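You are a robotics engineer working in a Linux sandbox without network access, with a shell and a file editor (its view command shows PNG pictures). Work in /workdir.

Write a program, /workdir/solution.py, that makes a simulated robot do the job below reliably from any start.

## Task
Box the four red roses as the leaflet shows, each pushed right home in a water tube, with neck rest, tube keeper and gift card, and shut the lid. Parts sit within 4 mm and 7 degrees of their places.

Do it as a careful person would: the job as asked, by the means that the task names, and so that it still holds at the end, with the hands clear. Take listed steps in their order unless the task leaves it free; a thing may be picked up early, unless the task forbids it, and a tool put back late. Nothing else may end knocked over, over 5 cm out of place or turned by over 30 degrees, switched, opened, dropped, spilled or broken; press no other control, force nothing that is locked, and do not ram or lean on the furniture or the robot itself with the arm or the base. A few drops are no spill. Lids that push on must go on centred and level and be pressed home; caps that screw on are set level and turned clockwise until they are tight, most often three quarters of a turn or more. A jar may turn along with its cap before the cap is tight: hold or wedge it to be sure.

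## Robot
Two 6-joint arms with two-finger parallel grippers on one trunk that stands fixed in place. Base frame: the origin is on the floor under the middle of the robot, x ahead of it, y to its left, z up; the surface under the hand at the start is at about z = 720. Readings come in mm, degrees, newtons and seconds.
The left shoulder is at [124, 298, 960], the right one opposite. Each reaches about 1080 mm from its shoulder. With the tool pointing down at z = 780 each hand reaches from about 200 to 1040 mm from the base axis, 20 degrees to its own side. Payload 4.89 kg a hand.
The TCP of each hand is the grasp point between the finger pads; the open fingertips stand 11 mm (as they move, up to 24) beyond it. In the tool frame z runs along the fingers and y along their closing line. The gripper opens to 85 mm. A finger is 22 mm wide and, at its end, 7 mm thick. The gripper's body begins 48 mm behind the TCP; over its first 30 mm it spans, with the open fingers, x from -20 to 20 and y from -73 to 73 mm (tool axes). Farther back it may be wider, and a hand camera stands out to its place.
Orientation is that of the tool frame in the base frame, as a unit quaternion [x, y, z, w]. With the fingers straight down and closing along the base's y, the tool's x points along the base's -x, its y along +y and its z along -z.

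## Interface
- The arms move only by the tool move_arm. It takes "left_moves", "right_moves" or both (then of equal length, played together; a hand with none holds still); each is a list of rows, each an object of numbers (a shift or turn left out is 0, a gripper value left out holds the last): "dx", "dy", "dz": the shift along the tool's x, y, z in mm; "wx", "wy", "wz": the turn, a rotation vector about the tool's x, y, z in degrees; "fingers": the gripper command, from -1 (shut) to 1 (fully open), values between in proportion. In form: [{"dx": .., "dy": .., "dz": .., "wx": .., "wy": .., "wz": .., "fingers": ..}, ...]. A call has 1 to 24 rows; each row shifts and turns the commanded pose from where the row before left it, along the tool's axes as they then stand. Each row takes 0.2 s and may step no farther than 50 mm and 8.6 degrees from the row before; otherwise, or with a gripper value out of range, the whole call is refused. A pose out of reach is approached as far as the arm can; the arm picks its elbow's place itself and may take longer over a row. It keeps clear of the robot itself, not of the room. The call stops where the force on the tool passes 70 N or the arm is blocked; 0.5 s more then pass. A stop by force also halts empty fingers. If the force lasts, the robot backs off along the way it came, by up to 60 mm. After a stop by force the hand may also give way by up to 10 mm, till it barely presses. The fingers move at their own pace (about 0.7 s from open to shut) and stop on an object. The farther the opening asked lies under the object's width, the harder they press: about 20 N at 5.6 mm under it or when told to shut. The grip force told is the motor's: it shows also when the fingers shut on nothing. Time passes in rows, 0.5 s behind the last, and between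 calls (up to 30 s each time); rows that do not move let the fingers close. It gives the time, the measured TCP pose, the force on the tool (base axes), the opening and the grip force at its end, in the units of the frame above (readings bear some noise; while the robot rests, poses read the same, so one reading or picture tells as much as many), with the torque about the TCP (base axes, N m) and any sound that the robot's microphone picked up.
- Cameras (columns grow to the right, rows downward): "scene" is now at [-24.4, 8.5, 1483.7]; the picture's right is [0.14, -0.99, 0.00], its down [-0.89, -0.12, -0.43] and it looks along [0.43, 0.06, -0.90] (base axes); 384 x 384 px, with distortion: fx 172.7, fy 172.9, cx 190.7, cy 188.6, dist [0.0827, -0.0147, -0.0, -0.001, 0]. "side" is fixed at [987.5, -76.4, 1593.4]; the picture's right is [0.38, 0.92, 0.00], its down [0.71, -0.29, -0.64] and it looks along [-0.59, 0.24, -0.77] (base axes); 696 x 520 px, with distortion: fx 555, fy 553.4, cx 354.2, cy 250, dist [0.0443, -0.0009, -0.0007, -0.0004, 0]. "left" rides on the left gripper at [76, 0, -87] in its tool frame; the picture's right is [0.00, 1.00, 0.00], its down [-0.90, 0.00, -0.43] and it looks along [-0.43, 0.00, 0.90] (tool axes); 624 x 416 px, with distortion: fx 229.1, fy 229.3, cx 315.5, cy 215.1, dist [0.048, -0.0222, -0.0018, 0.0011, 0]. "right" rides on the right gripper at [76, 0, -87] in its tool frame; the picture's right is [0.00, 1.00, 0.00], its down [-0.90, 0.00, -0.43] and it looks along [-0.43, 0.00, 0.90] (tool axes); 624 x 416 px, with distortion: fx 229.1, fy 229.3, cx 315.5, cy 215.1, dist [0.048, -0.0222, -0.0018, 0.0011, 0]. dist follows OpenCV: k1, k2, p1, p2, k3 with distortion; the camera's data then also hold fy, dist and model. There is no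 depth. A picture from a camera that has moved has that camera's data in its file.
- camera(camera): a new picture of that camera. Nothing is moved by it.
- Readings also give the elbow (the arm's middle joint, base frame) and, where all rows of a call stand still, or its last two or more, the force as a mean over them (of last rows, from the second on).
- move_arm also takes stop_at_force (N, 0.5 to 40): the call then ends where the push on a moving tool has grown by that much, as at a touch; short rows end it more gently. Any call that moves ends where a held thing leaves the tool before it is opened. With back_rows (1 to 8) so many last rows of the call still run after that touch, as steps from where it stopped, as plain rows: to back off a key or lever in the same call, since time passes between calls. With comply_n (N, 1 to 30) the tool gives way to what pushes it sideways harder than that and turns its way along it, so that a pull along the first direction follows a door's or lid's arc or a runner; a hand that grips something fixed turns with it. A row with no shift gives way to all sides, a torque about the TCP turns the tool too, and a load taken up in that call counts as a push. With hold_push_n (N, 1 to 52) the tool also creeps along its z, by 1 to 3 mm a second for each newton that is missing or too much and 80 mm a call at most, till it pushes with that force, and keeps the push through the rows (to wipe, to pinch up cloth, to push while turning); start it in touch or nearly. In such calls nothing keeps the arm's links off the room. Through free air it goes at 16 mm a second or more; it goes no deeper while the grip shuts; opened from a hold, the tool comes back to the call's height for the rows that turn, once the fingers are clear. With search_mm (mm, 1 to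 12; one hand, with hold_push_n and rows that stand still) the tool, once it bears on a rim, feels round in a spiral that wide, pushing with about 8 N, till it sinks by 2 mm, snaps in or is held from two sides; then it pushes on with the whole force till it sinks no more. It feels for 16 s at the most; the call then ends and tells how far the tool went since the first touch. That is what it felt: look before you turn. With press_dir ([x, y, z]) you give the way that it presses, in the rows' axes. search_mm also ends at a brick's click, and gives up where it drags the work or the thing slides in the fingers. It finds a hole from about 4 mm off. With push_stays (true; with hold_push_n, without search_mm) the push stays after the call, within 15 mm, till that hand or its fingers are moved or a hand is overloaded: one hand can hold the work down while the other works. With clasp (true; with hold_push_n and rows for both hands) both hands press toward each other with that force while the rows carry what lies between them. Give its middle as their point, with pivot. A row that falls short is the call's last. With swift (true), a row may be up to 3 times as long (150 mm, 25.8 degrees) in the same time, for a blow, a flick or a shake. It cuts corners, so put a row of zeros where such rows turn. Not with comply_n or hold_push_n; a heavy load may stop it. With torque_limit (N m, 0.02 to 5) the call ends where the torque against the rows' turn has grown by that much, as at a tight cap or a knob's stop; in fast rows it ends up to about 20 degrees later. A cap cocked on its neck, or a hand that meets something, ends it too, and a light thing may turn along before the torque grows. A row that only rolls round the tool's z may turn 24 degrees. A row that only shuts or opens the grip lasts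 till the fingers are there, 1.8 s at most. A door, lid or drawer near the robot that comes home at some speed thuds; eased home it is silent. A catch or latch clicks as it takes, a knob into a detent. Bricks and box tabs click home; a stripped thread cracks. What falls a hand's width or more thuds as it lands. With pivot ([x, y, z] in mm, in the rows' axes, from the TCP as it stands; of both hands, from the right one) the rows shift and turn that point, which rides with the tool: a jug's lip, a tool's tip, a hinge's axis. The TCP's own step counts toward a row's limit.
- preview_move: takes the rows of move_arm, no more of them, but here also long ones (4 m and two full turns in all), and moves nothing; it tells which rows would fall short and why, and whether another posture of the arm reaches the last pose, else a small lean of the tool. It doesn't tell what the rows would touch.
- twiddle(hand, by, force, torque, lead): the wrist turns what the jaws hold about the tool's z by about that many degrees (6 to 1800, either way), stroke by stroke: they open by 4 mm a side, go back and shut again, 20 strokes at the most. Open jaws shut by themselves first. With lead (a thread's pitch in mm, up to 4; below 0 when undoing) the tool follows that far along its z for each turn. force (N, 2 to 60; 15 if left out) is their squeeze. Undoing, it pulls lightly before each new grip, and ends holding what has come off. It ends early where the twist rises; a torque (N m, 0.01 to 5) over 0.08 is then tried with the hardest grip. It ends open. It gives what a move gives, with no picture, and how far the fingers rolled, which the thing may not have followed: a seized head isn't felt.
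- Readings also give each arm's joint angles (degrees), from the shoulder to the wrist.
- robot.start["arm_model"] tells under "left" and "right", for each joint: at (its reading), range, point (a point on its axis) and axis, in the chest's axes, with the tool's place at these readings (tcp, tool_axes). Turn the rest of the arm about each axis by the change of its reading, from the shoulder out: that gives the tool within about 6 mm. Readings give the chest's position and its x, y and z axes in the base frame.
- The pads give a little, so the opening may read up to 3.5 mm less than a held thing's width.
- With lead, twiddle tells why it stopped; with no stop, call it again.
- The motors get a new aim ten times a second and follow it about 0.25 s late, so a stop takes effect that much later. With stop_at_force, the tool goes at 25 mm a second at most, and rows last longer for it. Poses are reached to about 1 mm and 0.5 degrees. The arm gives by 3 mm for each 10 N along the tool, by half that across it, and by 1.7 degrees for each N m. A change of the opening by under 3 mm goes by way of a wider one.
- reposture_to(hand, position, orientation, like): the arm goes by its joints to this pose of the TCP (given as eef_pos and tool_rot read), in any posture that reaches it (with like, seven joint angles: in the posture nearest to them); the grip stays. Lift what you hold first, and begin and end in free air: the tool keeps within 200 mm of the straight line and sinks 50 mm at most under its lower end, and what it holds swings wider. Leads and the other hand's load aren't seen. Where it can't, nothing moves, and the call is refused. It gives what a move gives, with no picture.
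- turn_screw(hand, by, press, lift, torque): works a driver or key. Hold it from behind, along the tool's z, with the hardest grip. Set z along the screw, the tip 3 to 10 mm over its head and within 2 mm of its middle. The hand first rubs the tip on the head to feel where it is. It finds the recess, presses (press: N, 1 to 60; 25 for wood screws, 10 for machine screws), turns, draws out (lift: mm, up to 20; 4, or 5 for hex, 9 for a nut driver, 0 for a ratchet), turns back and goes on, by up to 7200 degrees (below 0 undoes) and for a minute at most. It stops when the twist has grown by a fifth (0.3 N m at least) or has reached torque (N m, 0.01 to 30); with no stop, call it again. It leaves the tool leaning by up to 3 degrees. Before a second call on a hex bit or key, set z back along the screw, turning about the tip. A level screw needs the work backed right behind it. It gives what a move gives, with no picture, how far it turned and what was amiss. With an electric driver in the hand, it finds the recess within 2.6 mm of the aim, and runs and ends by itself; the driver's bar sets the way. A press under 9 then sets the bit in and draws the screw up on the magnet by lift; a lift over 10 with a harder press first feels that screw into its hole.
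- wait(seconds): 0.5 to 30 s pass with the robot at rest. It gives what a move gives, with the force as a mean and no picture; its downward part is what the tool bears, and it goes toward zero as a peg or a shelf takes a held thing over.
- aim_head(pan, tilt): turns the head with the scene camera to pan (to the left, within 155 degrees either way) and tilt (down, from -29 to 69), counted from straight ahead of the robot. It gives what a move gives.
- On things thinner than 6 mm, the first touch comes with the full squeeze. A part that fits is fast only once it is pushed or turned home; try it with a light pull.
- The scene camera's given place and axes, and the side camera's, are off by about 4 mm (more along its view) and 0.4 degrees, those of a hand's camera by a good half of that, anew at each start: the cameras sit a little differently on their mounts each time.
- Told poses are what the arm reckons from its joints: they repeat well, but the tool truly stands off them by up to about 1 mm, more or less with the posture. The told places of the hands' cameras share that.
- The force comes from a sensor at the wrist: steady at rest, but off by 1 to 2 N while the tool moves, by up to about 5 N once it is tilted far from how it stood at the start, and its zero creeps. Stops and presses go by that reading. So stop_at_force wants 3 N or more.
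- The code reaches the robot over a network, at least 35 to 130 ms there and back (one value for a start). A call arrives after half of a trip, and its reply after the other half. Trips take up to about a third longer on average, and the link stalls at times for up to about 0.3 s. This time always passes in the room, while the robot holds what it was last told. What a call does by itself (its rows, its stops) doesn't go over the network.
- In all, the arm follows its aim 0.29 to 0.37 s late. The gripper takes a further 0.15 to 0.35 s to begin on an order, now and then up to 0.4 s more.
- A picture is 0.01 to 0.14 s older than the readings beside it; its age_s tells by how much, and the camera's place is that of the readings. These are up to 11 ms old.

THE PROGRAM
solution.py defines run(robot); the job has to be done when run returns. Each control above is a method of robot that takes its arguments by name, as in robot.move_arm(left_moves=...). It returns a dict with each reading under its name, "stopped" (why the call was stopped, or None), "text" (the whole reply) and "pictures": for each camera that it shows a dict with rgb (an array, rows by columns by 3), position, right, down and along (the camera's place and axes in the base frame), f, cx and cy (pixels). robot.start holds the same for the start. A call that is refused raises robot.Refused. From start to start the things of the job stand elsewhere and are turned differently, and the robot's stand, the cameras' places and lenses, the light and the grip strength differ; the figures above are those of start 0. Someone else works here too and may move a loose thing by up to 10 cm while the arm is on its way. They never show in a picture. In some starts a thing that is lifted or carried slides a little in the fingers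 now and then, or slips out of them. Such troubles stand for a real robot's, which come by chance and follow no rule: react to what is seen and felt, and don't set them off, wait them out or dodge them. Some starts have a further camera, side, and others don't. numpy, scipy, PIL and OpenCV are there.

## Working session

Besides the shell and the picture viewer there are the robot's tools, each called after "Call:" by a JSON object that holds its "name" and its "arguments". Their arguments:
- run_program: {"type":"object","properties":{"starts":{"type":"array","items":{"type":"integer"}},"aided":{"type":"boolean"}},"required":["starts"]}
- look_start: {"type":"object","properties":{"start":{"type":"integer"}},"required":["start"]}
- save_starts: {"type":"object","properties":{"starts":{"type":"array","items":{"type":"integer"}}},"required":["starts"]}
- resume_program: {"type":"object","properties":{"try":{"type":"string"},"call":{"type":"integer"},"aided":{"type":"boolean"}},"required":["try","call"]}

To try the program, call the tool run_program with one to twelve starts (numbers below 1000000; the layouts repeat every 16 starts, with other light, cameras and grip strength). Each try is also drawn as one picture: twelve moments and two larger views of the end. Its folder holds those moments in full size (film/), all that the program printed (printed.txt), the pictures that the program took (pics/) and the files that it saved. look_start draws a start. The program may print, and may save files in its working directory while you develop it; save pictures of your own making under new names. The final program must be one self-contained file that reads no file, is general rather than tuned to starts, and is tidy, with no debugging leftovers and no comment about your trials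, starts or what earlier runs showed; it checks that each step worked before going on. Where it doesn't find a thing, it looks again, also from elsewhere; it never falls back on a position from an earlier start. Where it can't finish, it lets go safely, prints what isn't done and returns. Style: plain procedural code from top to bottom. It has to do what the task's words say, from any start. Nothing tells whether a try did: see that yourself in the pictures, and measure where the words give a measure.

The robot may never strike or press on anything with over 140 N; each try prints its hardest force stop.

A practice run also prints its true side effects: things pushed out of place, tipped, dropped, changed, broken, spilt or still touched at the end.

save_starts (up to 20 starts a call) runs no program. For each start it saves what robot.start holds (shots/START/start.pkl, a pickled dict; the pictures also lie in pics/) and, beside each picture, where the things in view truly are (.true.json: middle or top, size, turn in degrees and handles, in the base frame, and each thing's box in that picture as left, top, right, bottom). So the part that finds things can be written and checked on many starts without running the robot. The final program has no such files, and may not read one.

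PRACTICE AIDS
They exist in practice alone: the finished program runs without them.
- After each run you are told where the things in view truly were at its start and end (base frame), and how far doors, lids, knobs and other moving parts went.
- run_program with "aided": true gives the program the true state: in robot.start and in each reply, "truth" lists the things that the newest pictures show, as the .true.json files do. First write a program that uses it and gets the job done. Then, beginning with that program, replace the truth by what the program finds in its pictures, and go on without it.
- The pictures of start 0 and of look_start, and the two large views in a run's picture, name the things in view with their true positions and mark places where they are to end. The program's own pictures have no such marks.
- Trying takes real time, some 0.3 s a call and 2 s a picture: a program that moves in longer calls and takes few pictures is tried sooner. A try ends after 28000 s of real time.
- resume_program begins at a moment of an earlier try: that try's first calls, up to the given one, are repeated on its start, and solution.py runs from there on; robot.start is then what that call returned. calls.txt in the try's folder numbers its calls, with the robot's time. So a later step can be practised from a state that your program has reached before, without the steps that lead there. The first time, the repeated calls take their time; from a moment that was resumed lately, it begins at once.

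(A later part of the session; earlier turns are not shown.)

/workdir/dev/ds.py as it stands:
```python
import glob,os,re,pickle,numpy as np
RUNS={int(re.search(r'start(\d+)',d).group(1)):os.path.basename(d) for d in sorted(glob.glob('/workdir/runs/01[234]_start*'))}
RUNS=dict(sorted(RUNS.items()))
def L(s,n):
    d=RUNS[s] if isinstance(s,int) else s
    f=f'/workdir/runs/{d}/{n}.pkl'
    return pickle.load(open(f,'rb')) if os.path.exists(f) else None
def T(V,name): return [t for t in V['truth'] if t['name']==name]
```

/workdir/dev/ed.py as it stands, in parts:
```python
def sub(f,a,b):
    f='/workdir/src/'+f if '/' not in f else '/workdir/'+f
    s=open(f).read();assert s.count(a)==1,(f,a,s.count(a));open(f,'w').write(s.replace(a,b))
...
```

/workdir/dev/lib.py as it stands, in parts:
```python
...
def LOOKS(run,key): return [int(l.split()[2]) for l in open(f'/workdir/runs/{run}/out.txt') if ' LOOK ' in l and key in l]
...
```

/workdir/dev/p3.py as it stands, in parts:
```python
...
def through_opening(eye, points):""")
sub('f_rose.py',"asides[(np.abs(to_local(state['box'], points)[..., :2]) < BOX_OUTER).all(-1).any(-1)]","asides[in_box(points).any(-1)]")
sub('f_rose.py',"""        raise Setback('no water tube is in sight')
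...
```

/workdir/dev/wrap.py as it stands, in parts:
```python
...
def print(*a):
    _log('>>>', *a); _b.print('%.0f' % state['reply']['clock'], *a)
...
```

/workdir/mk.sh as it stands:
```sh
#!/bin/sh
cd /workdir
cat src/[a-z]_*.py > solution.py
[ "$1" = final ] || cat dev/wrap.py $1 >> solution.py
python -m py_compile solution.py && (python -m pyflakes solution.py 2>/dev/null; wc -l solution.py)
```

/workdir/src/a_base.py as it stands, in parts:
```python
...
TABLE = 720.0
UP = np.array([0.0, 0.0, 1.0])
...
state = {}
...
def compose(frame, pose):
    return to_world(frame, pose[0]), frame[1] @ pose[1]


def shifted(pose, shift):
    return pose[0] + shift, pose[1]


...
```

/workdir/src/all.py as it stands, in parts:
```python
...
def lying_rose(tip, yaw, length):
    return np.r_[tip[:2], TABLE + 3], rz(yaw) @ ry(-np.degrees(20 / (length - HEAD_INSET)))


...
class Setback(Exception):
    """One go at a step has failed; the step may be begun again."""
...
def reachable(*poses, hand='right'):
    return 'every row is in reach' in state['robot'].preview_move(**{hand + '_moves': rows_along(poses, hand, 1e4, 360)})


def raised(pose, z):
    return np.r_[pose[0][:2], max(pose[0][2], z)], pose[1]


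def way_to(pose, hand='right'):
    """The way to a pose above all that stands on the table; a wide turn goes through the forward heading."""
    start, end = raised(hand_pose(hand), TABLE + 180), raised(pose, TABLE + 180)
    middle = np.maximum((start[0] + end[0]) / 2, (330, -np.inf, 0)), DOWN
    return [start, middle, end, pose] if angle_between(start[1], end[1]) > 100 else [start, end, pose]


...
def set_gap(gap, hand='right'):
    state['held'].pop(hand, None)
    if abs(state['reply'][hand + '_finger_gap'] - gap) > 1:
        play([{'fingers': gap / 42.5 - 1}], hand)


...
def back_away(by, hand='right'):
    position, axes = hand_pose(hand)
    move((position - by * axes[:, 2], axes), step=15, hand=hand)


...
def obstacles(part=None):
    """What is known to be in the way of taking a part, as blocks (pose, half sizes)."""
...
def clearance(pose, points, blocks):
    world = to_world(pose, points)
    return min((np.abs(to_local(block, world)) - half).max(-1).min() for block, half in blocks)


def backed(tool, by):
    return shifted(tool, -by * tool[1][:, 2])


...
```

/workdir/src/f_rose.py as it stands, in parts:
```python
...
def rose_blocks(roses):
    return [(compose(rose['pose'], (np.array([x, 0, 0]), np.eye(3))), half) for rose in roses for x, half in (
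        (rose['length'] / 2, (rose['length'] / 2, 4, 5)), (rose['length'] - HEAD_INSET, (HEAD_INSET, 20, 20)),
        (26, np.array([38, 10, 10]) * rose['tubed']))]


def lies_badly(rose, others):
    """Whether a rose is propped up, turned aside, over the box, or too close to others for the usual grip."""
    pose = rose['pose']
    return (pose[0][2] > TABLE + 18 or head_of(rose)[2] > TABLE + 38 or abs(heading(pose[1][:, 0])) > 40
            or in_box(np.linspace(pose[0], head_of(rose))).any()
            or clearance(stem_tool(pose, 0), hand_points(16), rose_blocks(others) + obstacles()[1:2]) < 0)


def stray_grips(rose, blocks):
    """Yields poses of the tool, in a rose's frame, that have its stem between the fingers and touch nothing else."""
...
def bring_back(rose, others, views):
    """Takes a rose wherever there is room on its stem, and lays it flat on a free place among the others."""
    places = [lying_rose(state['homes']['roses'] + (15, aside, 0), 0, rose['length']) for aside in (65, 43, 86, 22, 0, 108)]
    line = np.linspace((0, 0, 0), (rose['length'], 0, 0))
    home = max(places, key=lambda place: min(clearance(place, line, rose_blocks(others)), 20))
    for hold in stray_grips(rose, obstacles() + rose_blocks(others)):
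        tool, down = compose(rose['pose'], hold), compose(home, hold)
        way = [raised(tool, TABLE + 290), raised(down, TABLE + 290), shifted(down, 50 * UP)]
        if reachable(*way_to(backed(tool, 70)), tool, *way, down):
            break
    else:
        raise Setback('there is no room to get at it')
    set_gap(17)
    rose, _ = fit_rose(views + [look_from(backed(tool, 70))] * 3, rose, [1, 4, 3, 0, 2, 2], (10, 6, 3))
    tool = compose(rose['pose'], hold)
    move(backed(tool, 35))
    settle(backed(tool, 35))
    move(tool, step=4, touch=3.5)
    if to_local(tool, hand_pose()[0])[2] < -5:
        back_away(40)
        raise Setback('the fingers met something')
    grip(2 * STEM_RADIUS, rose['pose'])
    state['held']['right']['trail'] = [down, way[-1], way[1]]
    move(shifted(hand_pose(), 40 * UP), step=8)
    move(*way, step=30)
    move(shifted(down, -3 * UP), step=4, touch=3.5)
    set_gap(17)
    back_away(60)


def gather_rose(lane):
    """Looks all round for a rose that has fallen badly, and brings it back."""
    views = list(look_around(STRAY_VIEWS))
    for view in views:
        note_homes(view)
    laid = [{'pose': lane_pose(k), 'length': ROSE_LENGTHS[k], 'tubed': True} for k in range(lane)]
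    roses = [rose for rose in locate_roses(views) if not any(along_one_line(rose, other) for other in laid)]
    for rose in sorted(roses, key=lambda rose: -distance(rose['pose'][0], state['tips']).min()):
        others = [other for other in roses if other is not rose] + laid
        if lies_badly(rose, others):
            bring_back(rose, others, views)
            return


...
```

```bash
cd /workdir && cat dev/lib.py dev/drop4.py dev/score.py
```

```text
import sys,glob,time
from ds import *
_src=''.join(open(f).read() for f in sorted(glob.glob('/workdir/src/[a-z]_*.py')))
exec(compile(_src,'/workdir/src/all.py','exec'),globals());open('/workdir/src/all.py','w').write(_src)
np.set_printoptions(precision=2,suppress=True,linewidth=170)
def VW(s,n):
    V=L(s,n)
    if V is None:return None
    v=make_view(V['pic'],V['r'],V['h']);v['truth']=V['truth'];v['rgb']=V['pic']['rgb'];v['name']=f'{s} {n}';return v
def R1(x): return " ".join("%.1f"%a for a in np.ravel(x))
def save(n,im): cv2.imwrite('/workdir/pics/'+n+'.png',im)
def canvas(v,sc=2,img=None):
    im=np.clip(255*(v['rgb'][:,:,::-1]/255*1.3)**0.8,0,255).astype(np.uint8) if img is None else np.repeat(np.clip(img*255,0,255).astype(np.uint8)[...,None],3,2)
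    return cv2.resize(im,None,fx=sc,fy=sc,interpolation=cv2.INTER_CUBIC)
def dots(im,px,col=(0,255,0),sc=2,r=1):
    for p in np.reshape(px,(-1,2)):
        if np.abs(p).max()<3000: cv2.circle(im,tuple(np.round(((p+.5)*sc-.5)*16).astype(int).tolist()),int(r*16),col,-1,cv2.LINE_AA,4)
    return im
def grid(ims,cols,out='a',labels=None,flip=True):
    ims=[np.ascontiguousarray(i[::-1,::-1] if flip else i) for i in ims]
    for i,l in zip(ims,labels or []): cv2.putText(i,str(l),(3,14),0,.5,(0,255,255),1)
    while len(ims)%cols:ims.append(ims[0]*0)
    save(out,np.vstack([np.hstack(ims[i:i+cols]) for i in range(0,len(ims),cols)]))
def setup(s):
    c=pickle.load(open('/workdir/dev/cal.pkl','rb'))[s]
    state['mount']['right']=c['mount'];state['white']['right']=c['white'];state['box']=c['box'];return c['box']
state.update(mount={},white={})
def tpose(t): return np.array(t['centre']),rz(t['yaw'])
def err(pose,t):
    d=pose[0]-t['centre'];return np.r_[d@rz(t['yaw']),(heading(pose[1][:,0])-t['yaw']+90)%180-90]
S15=[0,1,3,4,5,7,8,9,10,13,14,22]
def show(v,shape,pose,keep=None,sc=2,im=None):
    im=canvas(v,sc) if im is None else im;e=outline_edges(v,shape,pose,keep);W=to_world(pose,e[3]);f,px,_=find_edges(v,e[1],W,e[4]@pose[1].T,e[5]@pose[1].T,4);f&=in_sight(v,W)
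    dots(im,project(v,W),(255,0,255),sc,.8);dots(im,px[f],(255,255,0),sc,.8);return im
def ortho(v,pose,xr,yr,sc=5,ax=(0,2),off=0,gain=1.3):
    xs=np.arange(xr[0],xr[1],1/sc);ys=np.arange(yr[1],yr[0],-1/sc);P=np.full((len(ys),len(xs),3),float(off));P[...,ax[0]]=xs[None];P[...,ax[1]]=ys[:,None]
    uv=project(v,to_world(pose,P)).astype(np.float32);im=cv2.remap(np.clip(255*(v['rgb'][:,:,::-1]/255*gain)**0.8,0,255).astype(np.uint8),uv[...,0],uv[...,1],cv2.INTER_CUBIC);ov=im.copy()
    for x in range(int(np.ceil(xr[0]/10))*10,int(xr[1]),10): X=int((x-xr[0])*sc);cv2.line(ov,(X,0),(X,9999),(255,200,0),1);cv2.putText(im,str(x),(X-10,12),0,0.4,(0,255,255),1)
    for y in range(int(np.ceil(yr[0]/10))*10,int(yr[1]),10): Y=int((yr[1]-y)*sc);cv2.line(ov,(0,Y),(9999,Y),(255,200,0),1);cv2.putText(im,str(y),(0,Y+4),0,0.4,(0,255,255),1)
    return cv2.addWeighted(im,.7,ov,.3,0)
def V(run,n):
    d=pickle.load(open(f'/workdir/runs/{run}/v{n:03d}.pkl','rb'));d['pic']['rgb']=cv2.imdecode(d['pic']['rgb'],1)
    state.update(d['state']);state['reply']=d['r'];v=make_view(d['pic'],d['r'],d['h']);v['truth']=d['truth'];v['rgb']=d['pic']['rgb'];v['name']=f'{run} {n}';return v
def LOGS(run): return pickle.load(open(f'/workdir/runs/{run}/log.pkl','rb'))
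def sheet(run,ns,cols=3,sc=1): grid([canvas(V(run,n),sc) for n in ns],cols,labels=ns)
def LOOKS(run,key): return [int(l.split()[2]) for l in open(f'/workdir/runs/{run}/out.txt') if ' LOOK ' in l and key in l]
def RS(pat): return sorted((os.path.basename(d) for d in glob.glob('/workdir/runs/'+pat)),key=lambda d:(d[:3],int(d.split('start')[1])))

# ---- rose drop survey
import random as _rnd
_play = play; _D = {'n': None}
def play(rows, hand, **kw):
    if hand in state['held'] and _D['n'] is not None and 'carry' in [f.name for f in _tb.extract_stack()]:
        if _D['n'] < len(rows):
            rows[_D['n']]['fingers'] = 11 / 42.5 - 1; _log('DROP at row', _D['n'], 'of', len(rows), _who(), 'from', _bx(hand_pose(hand)[0])); n = _D['n']; _D['n'] = None
            call('move_arm', **{hand + '_moves': rows[:24]}); set_gap(16, hand); raise Setback('it slipped out of the fingers')
        _D['n'] -= len(rows)
    return _play(rows, hand, **kw)
def run(robot):
    state.update(robot=robot, reply=robot.start, mount={}, white={}, held={}, homes={}, done=[], tips=[], tubes=[], left_out=True, calibrated=False, box_moved=False, snapped=False, again=False)
    _rnd.seed(int(robot.start['pictures']['scene']['rgb'].sum()))
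    attempt('box', find_box)
    try:
        attempt('neck rest', box_part, NECK_REST); state['done'].append('neck rest')
        for lane in range(4):
            _D['n'] = _rnd.randrange(*DROPS)
            if not attempt(f'rose {lane + 1}', box_rose, lane): break
    except Exception: _OUT.write(_tb.format_exc()); _OUT.flush()
    _pk.dump(_LOG, open('log.pkl', 'wb'))
GOES = 5
DROPS = (7, 19)
from lib import *
import sys
PL={'neck rest':[(11.8,0,23.2)],'tube keeper':[(-145,0,31.2)],'gift card':[(-42.7,-78.7,31.2)]}
for run in RS(sys.argv[1]):
    Lg=LOGS(run);last={}
    for l in Lg:
        if l[5]:
            g={}
            for t in l[5]: g.setdefault(t['name'],[]).append(t)
            b=g.get('long rose box')
            if not b: continue
            box=on_table(*b[0]['centre'][:2],b[0]['yaw'])
            for k,ts in g.items():
                if len(ts)>=len(last.get(k,(0,[]))[1]): last[k]=(l[1],[to_local(box,t['centre']) for t in ts],ts)
    s=run
    for k,p in PL.items(): s+=' | %s %s'%(k[-4:],R1(last[k][1][0]-p[0]))
    s+=' | tubes '+' '.join('(%.0f %.0f %.0f)'%tuple(p) for p in sorted(last['water tube'][1],key=lambda p:-p[1]))
    s+=' | roses '+' '.join('(%.0f %.0f %.0f)'%tuple(p) for p in sorted(last['long red rose'][1]+last['short red rose'][1],key=lambda p:-p[1]))
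    print(s)
```

```bash
cd /workdir && sed -n 193,283p runs/034_start23/out.txt | grep -v "  fit " | cut -c1-200; cd dev; python -c "
from lib import *
print(LOOKS('034_start23','gather'))
"
```

```text
 512.0 DROP at row 0 of 11 push_into_tube/move/move from 20.5 -44.4 248.7
 517.1   MOVE FAILED push_into_tube 437.2 302.8 948.0 at 437.7 303.3 946.8 None []
 517.1 >>> rose 3: it slipped out of the fingers.
 527.5 LOOK 56 inspect call 335
 527.5    tube_offset inf inf
 535.2 LOOK 57 gather_rose call 340
 538.3 LOOK 58 gather_rose call 343
 541.6 LOOK 59 gather_rose call 346
 544.9 LOOK 60 gather_rose call 349
 548.0 LOOK 61 gather_rose call 352
 551.1 LOOK 62 gather_rose call 355
 551.1   ROSE 334.0 False tip 227.3 -245.1 2.9 head 225.1 62.3 23.2 yaw 0 | long  err -0.3 0.4 -0.9
 551.1   ROSE 334.0 True tip -166.3 16.9 37.1 head 141.5 16.7 26.3 yaw -90 | long  err 2.1 1.4 -0.2
 551.1   ROSE 264.0 False tip 0.5 -68.0 10.1 head -178.8 68.0 87.5 yaw 53 | short err -11.4 -0.2 -0.4
 551.1   ROSE 264.0 True tip -164.4 51.1 30.9 head 73.6 51.5 32.4 yaw -90 | short err -1.0 1.8 -1.7
 551.1   ROSE 264.0 False tip 45.3 51.9 28.0 head -191.7 50.2 49.1 yaw 90 | short err 5.3 49.7 9.4
 551.1   -> bring_back 45.3 51.9 28.0
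 551.1 >>> rose 3: there is no room to get at it.
 584.5 LOOK 63 inspect call 362
 584.5    tube_offset inf inf
 592.1 LOOK 64 gather_rose call 367
 595.2 LOOK 65 gather_rose call 370
 598.5 LOOK 66 gather_rose call 373
 601.8 LOOK 67 gather_rose call 376
 604.9 LOOK 68 gather_rose call 379
 608.0 LOOK 69 gather_rose call 382
 608.0   ROSE 334.0 False tip 226.9 -244.5 3.9 head 224.8 62.9 24.2 yaw 0 | long  err -1.0 0.0 -1.9
 608.0   ROSE 264.0 False tip -3.8 -64.5 11.2 head -182.7 71.3 90.1 yaw 53 | short err -17.0 0.0 -0.3
 608.0   ROSE 334.0 True tip -164.6 17.9 34.6 head 143.3 16.6 26.5 yaw -90 | long  err 0.3 1.0 0.8
 608.0   ROSE 264.0 True tip -164.2 50.2 34.0 head 73.8 52.8 29.3 yaw -89 | short err -1.1 1.5 -1.4
 608.0   ROSE 264.0 False tip 55.0 52.9 20.6 head -180.9 52.5 52.4 yaw 90 | short err -43.2 -0.4 -2.5
 608.0   -> bring_back 55.0 52.9 20.6
 608.0 >>> rose 3: there is no room to get at it.
 633.4 LOOK 70 find_box call 388
 640.5 LOOK 71 find_box call 392
 645.4 LOOK 72 find_box call 395
 650.2 LOOK 73 find_box call 398
 659.4 LOOK 74 inspect call 403
 659.4    tube_offset inf inf
 667.1 LOOK 75 find_rose call 408
 673.0 LOOK 76 find_tube call 412
 675.0   unreachable take_rose/measure_rose 5 {'stopped': None, 'text': 'right hand would fall short: row 2, 3 (row 2: joint 3 at its end (1 is at the shoulder); short by 51.0 mm and 23.0 degrees; ano
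 675.0 >>> rose 3: it is out of reach.
 683.8 LOOK 77 inspect call 420
 683.8    tube_offset inf inf
 691.5 LOOK 78 gather_rose call 425
 694.6 LOOK 79 gather_rose call 428
 697.7 LOOK 80 gather_rose call 431
 701.0 LOOK 81 gather_rose call 434
 704.3 LOOK 82 gather_rose call 437
 707.4 LOOK 83 gather_rose call 440
 707.4   ROSE 334.0 False tip 227.0 -245.5 2.3 head 225.7 61.9 22.6 yaw 0 | long  err -0.2 0.4 -0.3
 707.4   ROSE 264.0 False tip 0.8 -68.0 9.1 head -177.8 67.9 88.3 yaw 53 | short err -11.0 -0.2 -0.4
 707.4   ROSE 334.0 True tip -164.1 17.9 34.6 head 143.8 16.6 26.6 yaw -90 | long  err 0.1 1.0 0.7
 707.4   ROSE 264.0 True tip -164.9 52.1 30.4 head 73.1 51.3 32.8 yaw -90 | short err -0.0 1.6 -1.8
 707.4   -> bring_back 0.8 -68.0 9.1
 733.3 LOOK 84 gather_rose/bring_back/bring_back call 444
 755.3   touch gather_rose/bring_back/bring_back left -0.1 0.2 -5.2 
 764.0 LOOK 85 find_rose call 462
 769.9 LOOK 86 find_tube call 466
 777.3 LOOK 87 take_rose/measure_rose call 470
 779.6 LOOK 88 take_rose/measure_rose call 473
 779.6    lying_cut_end -19.5
 779.6 >>> rose 3: it has moved.
[15, 16, 17, 18, 19, 20, 21, 36, 37, 38, 39, 40, 41, 42, 57, 58, 59, 60, 61, 62, 64, 65, 66, 67, 68, 69, 78, 79, 80, 81, 82, 83, 84]
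```

```bash
cd /workdir/dev && cat ed.py && python - <<'E'
from ed import *
sub('f_rose', '''    """Takes a rose wherever there is room on its stem, and lays it flat on a free place among the others."""
    places = [lying_rose(state['homes']['roses'] + (15, aside, 0), 0, rose['length']) for aside in (65, 43, 86, 22, 0, 108)]
    line = np.linspace((0, 0, 0), (rose['length'], 0, 0))
    home = max(places, key=lambda place: min(clearance(place, line, rose_blocks(others)), 20))
    for hold in stray_grips(rose, obstacles() + rose_blocks(others)):
        tool, down = compose(rose['pose'], hold), compose(home, hold)
        way = [raised(tool, TABLE + 290), raised(down, TABLE + 290), shifted(down, 50 * UP)]
        if reachable(*way_to(backed(tool, 70)), tool, *way, down):
            break
    else:
        raise Setback('there is no room to get at it')
''', '''    """Takes a rose wherever there is room on its stem, and lays it flat on a free place among the others.

    Returns whether there was room for that."""
    places = [lying_rose(state['homes']['roses'] + (15, aside, 0), 0, rose['length']) for aside in (65, 43, 86, 22, 0, 108)]
    line = np.linspace((0, 0, 0), (rose['length'], 0, 0))
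    home = max(places, key=lambda place: min(clearance(place, line, rose_blocks(others)), 20))
    for hold, ahead in product(islice(stray_grips(rose, obstacles() + rose_blocks(others)), 12), (0, 55)):
        tool, down = compose(rose['pose'], hold), compose(shifted(home, (ahead, 0, 0)), hold)
        way = [raised(tool, TABLE + 290), raised(down, TABLE + 290), shifted(down, 50 * UP)]
        if reachable(*way_to(backed(tool, 70)), tool, *way, down):
            break
    else:
        return False
''')
sub('f_rose', '''    set_gap(17)
    back_away(60)


def gather_rose''', '''    set_gap(17)
    back_away(60)
    return True


def gather_rose''')
sub('f_rose', '''        if lies_badly(rose, others):
            bring_back(rose, others, views)
            return
''', '''        if lies_badly(rose, others) and bring_back(rose, others, views):
            return
''')
E
cd .. && ./mk.sh
```

```text
def sub(f,a,b):
    f='/workdir/src/'+f if '/' not in f else '/workdir/'+f
    s=open(f).read();assert s.count(a)==1,(f,a,s.count(a));open(f,'w').write(s.replace(a,b))
def between(f,a,b,new):
    f='/workdir/src/'+f;s=open(f).read();i=s.index(a);j=s.index(b,i) if b else len(s);open(f,'w').write(s[:i]+new+s[j:])
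1841 solution.pyTraceback (most recent call last):
  File "<stdin>", line 2, in <module>
  File "/workdir/dev/ed.py", line 3, in sub
    s=open(f).read();assert s.count(a)==1,(f,a,s.count(a));open(f,'w').write(s.replace(a,b))
      ~~~~^^^
FileNotFoundError: [Errno 2] No such file or directory: '/workdir/src/f_rose'
```

```bash
cd /workdir/dev && python - <<'E'
from ed import *
sub('f_rose.py', '''    """Takes a rose wherever there is room on its stem, and lays it flat on a free place among the others."""
    places = [lying_rose(state['homes']['roses'] + (15, aside, 0), 0, rose['length']) for aside in (65, 43, 86, 22, 0, 108)]
    line = np.linspace((0, 0, 0), (rose['length'], 0, 0))
    home = max(places, key=lambda place: min(clearance(place, line, rose_blocks(others)), 20))
    for hold in stray_grips(rose, obstacles() + rose_blocks(others)):
        tool, down = compose(rose['pose'], hold), compose(home, hold)
        way = [raised(tool, TABLE + 290), raised(down, TABLE + 290), shifted(down, 50 * UP)]
        if reachable(*way_to(backed(tool, 70)), tool, *way, down):
            break
    else:
        raise Setback('there is no room to get at it')
''', '''    """Takes a rose wherever there is room on its stem, and lays it flat on a free place among the others.

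    Returns whether there was room for that."""
    places = [lying_rose(state['homes']['roses'] + (15, aside, 0), 0, rose['length']) for aside in (65, 43, 86, 22, 0, 108)]
    line = np.linspace((0, 0, 0), (rose['length'], 0, 0))
    home = max(places, key=lambda place: min(clearance(place, line, rose_blocks(others)), 20))
    for hold, ahead in product(islice(stray_grips(rose, obstacles() + rose_blocks(others)), 12), (0, 55)):
        tool, down = compose(rose['pose'], hold), compose(shifted(home, (ahead, 0, 0)), hold)
        way = [raised(tool, TABLE + 290), raised(down, TABLE + 290), shifted(down, 50 * UP)]
        if reachable(*way_to(backed(tool, 70)), tool, *way, down):
            break
    else:
        return False
''')
sub('f_rose.py', '''    set_gap(17)
    back_away(60)


def gather_rose''', '''    set_gap(17)
    back_away(60)
    return True


def gather_rose''')
sub('f_rose.py', '''        if lies_badly(rose, others):
            bring_back(rose, others, views)
            return
''', '''        if lies_badly(rose, others) and bring_back(rose, others, views):
            return
''')
E
cd .. && ./mk.sh
```

```text
1843 solution.py
```

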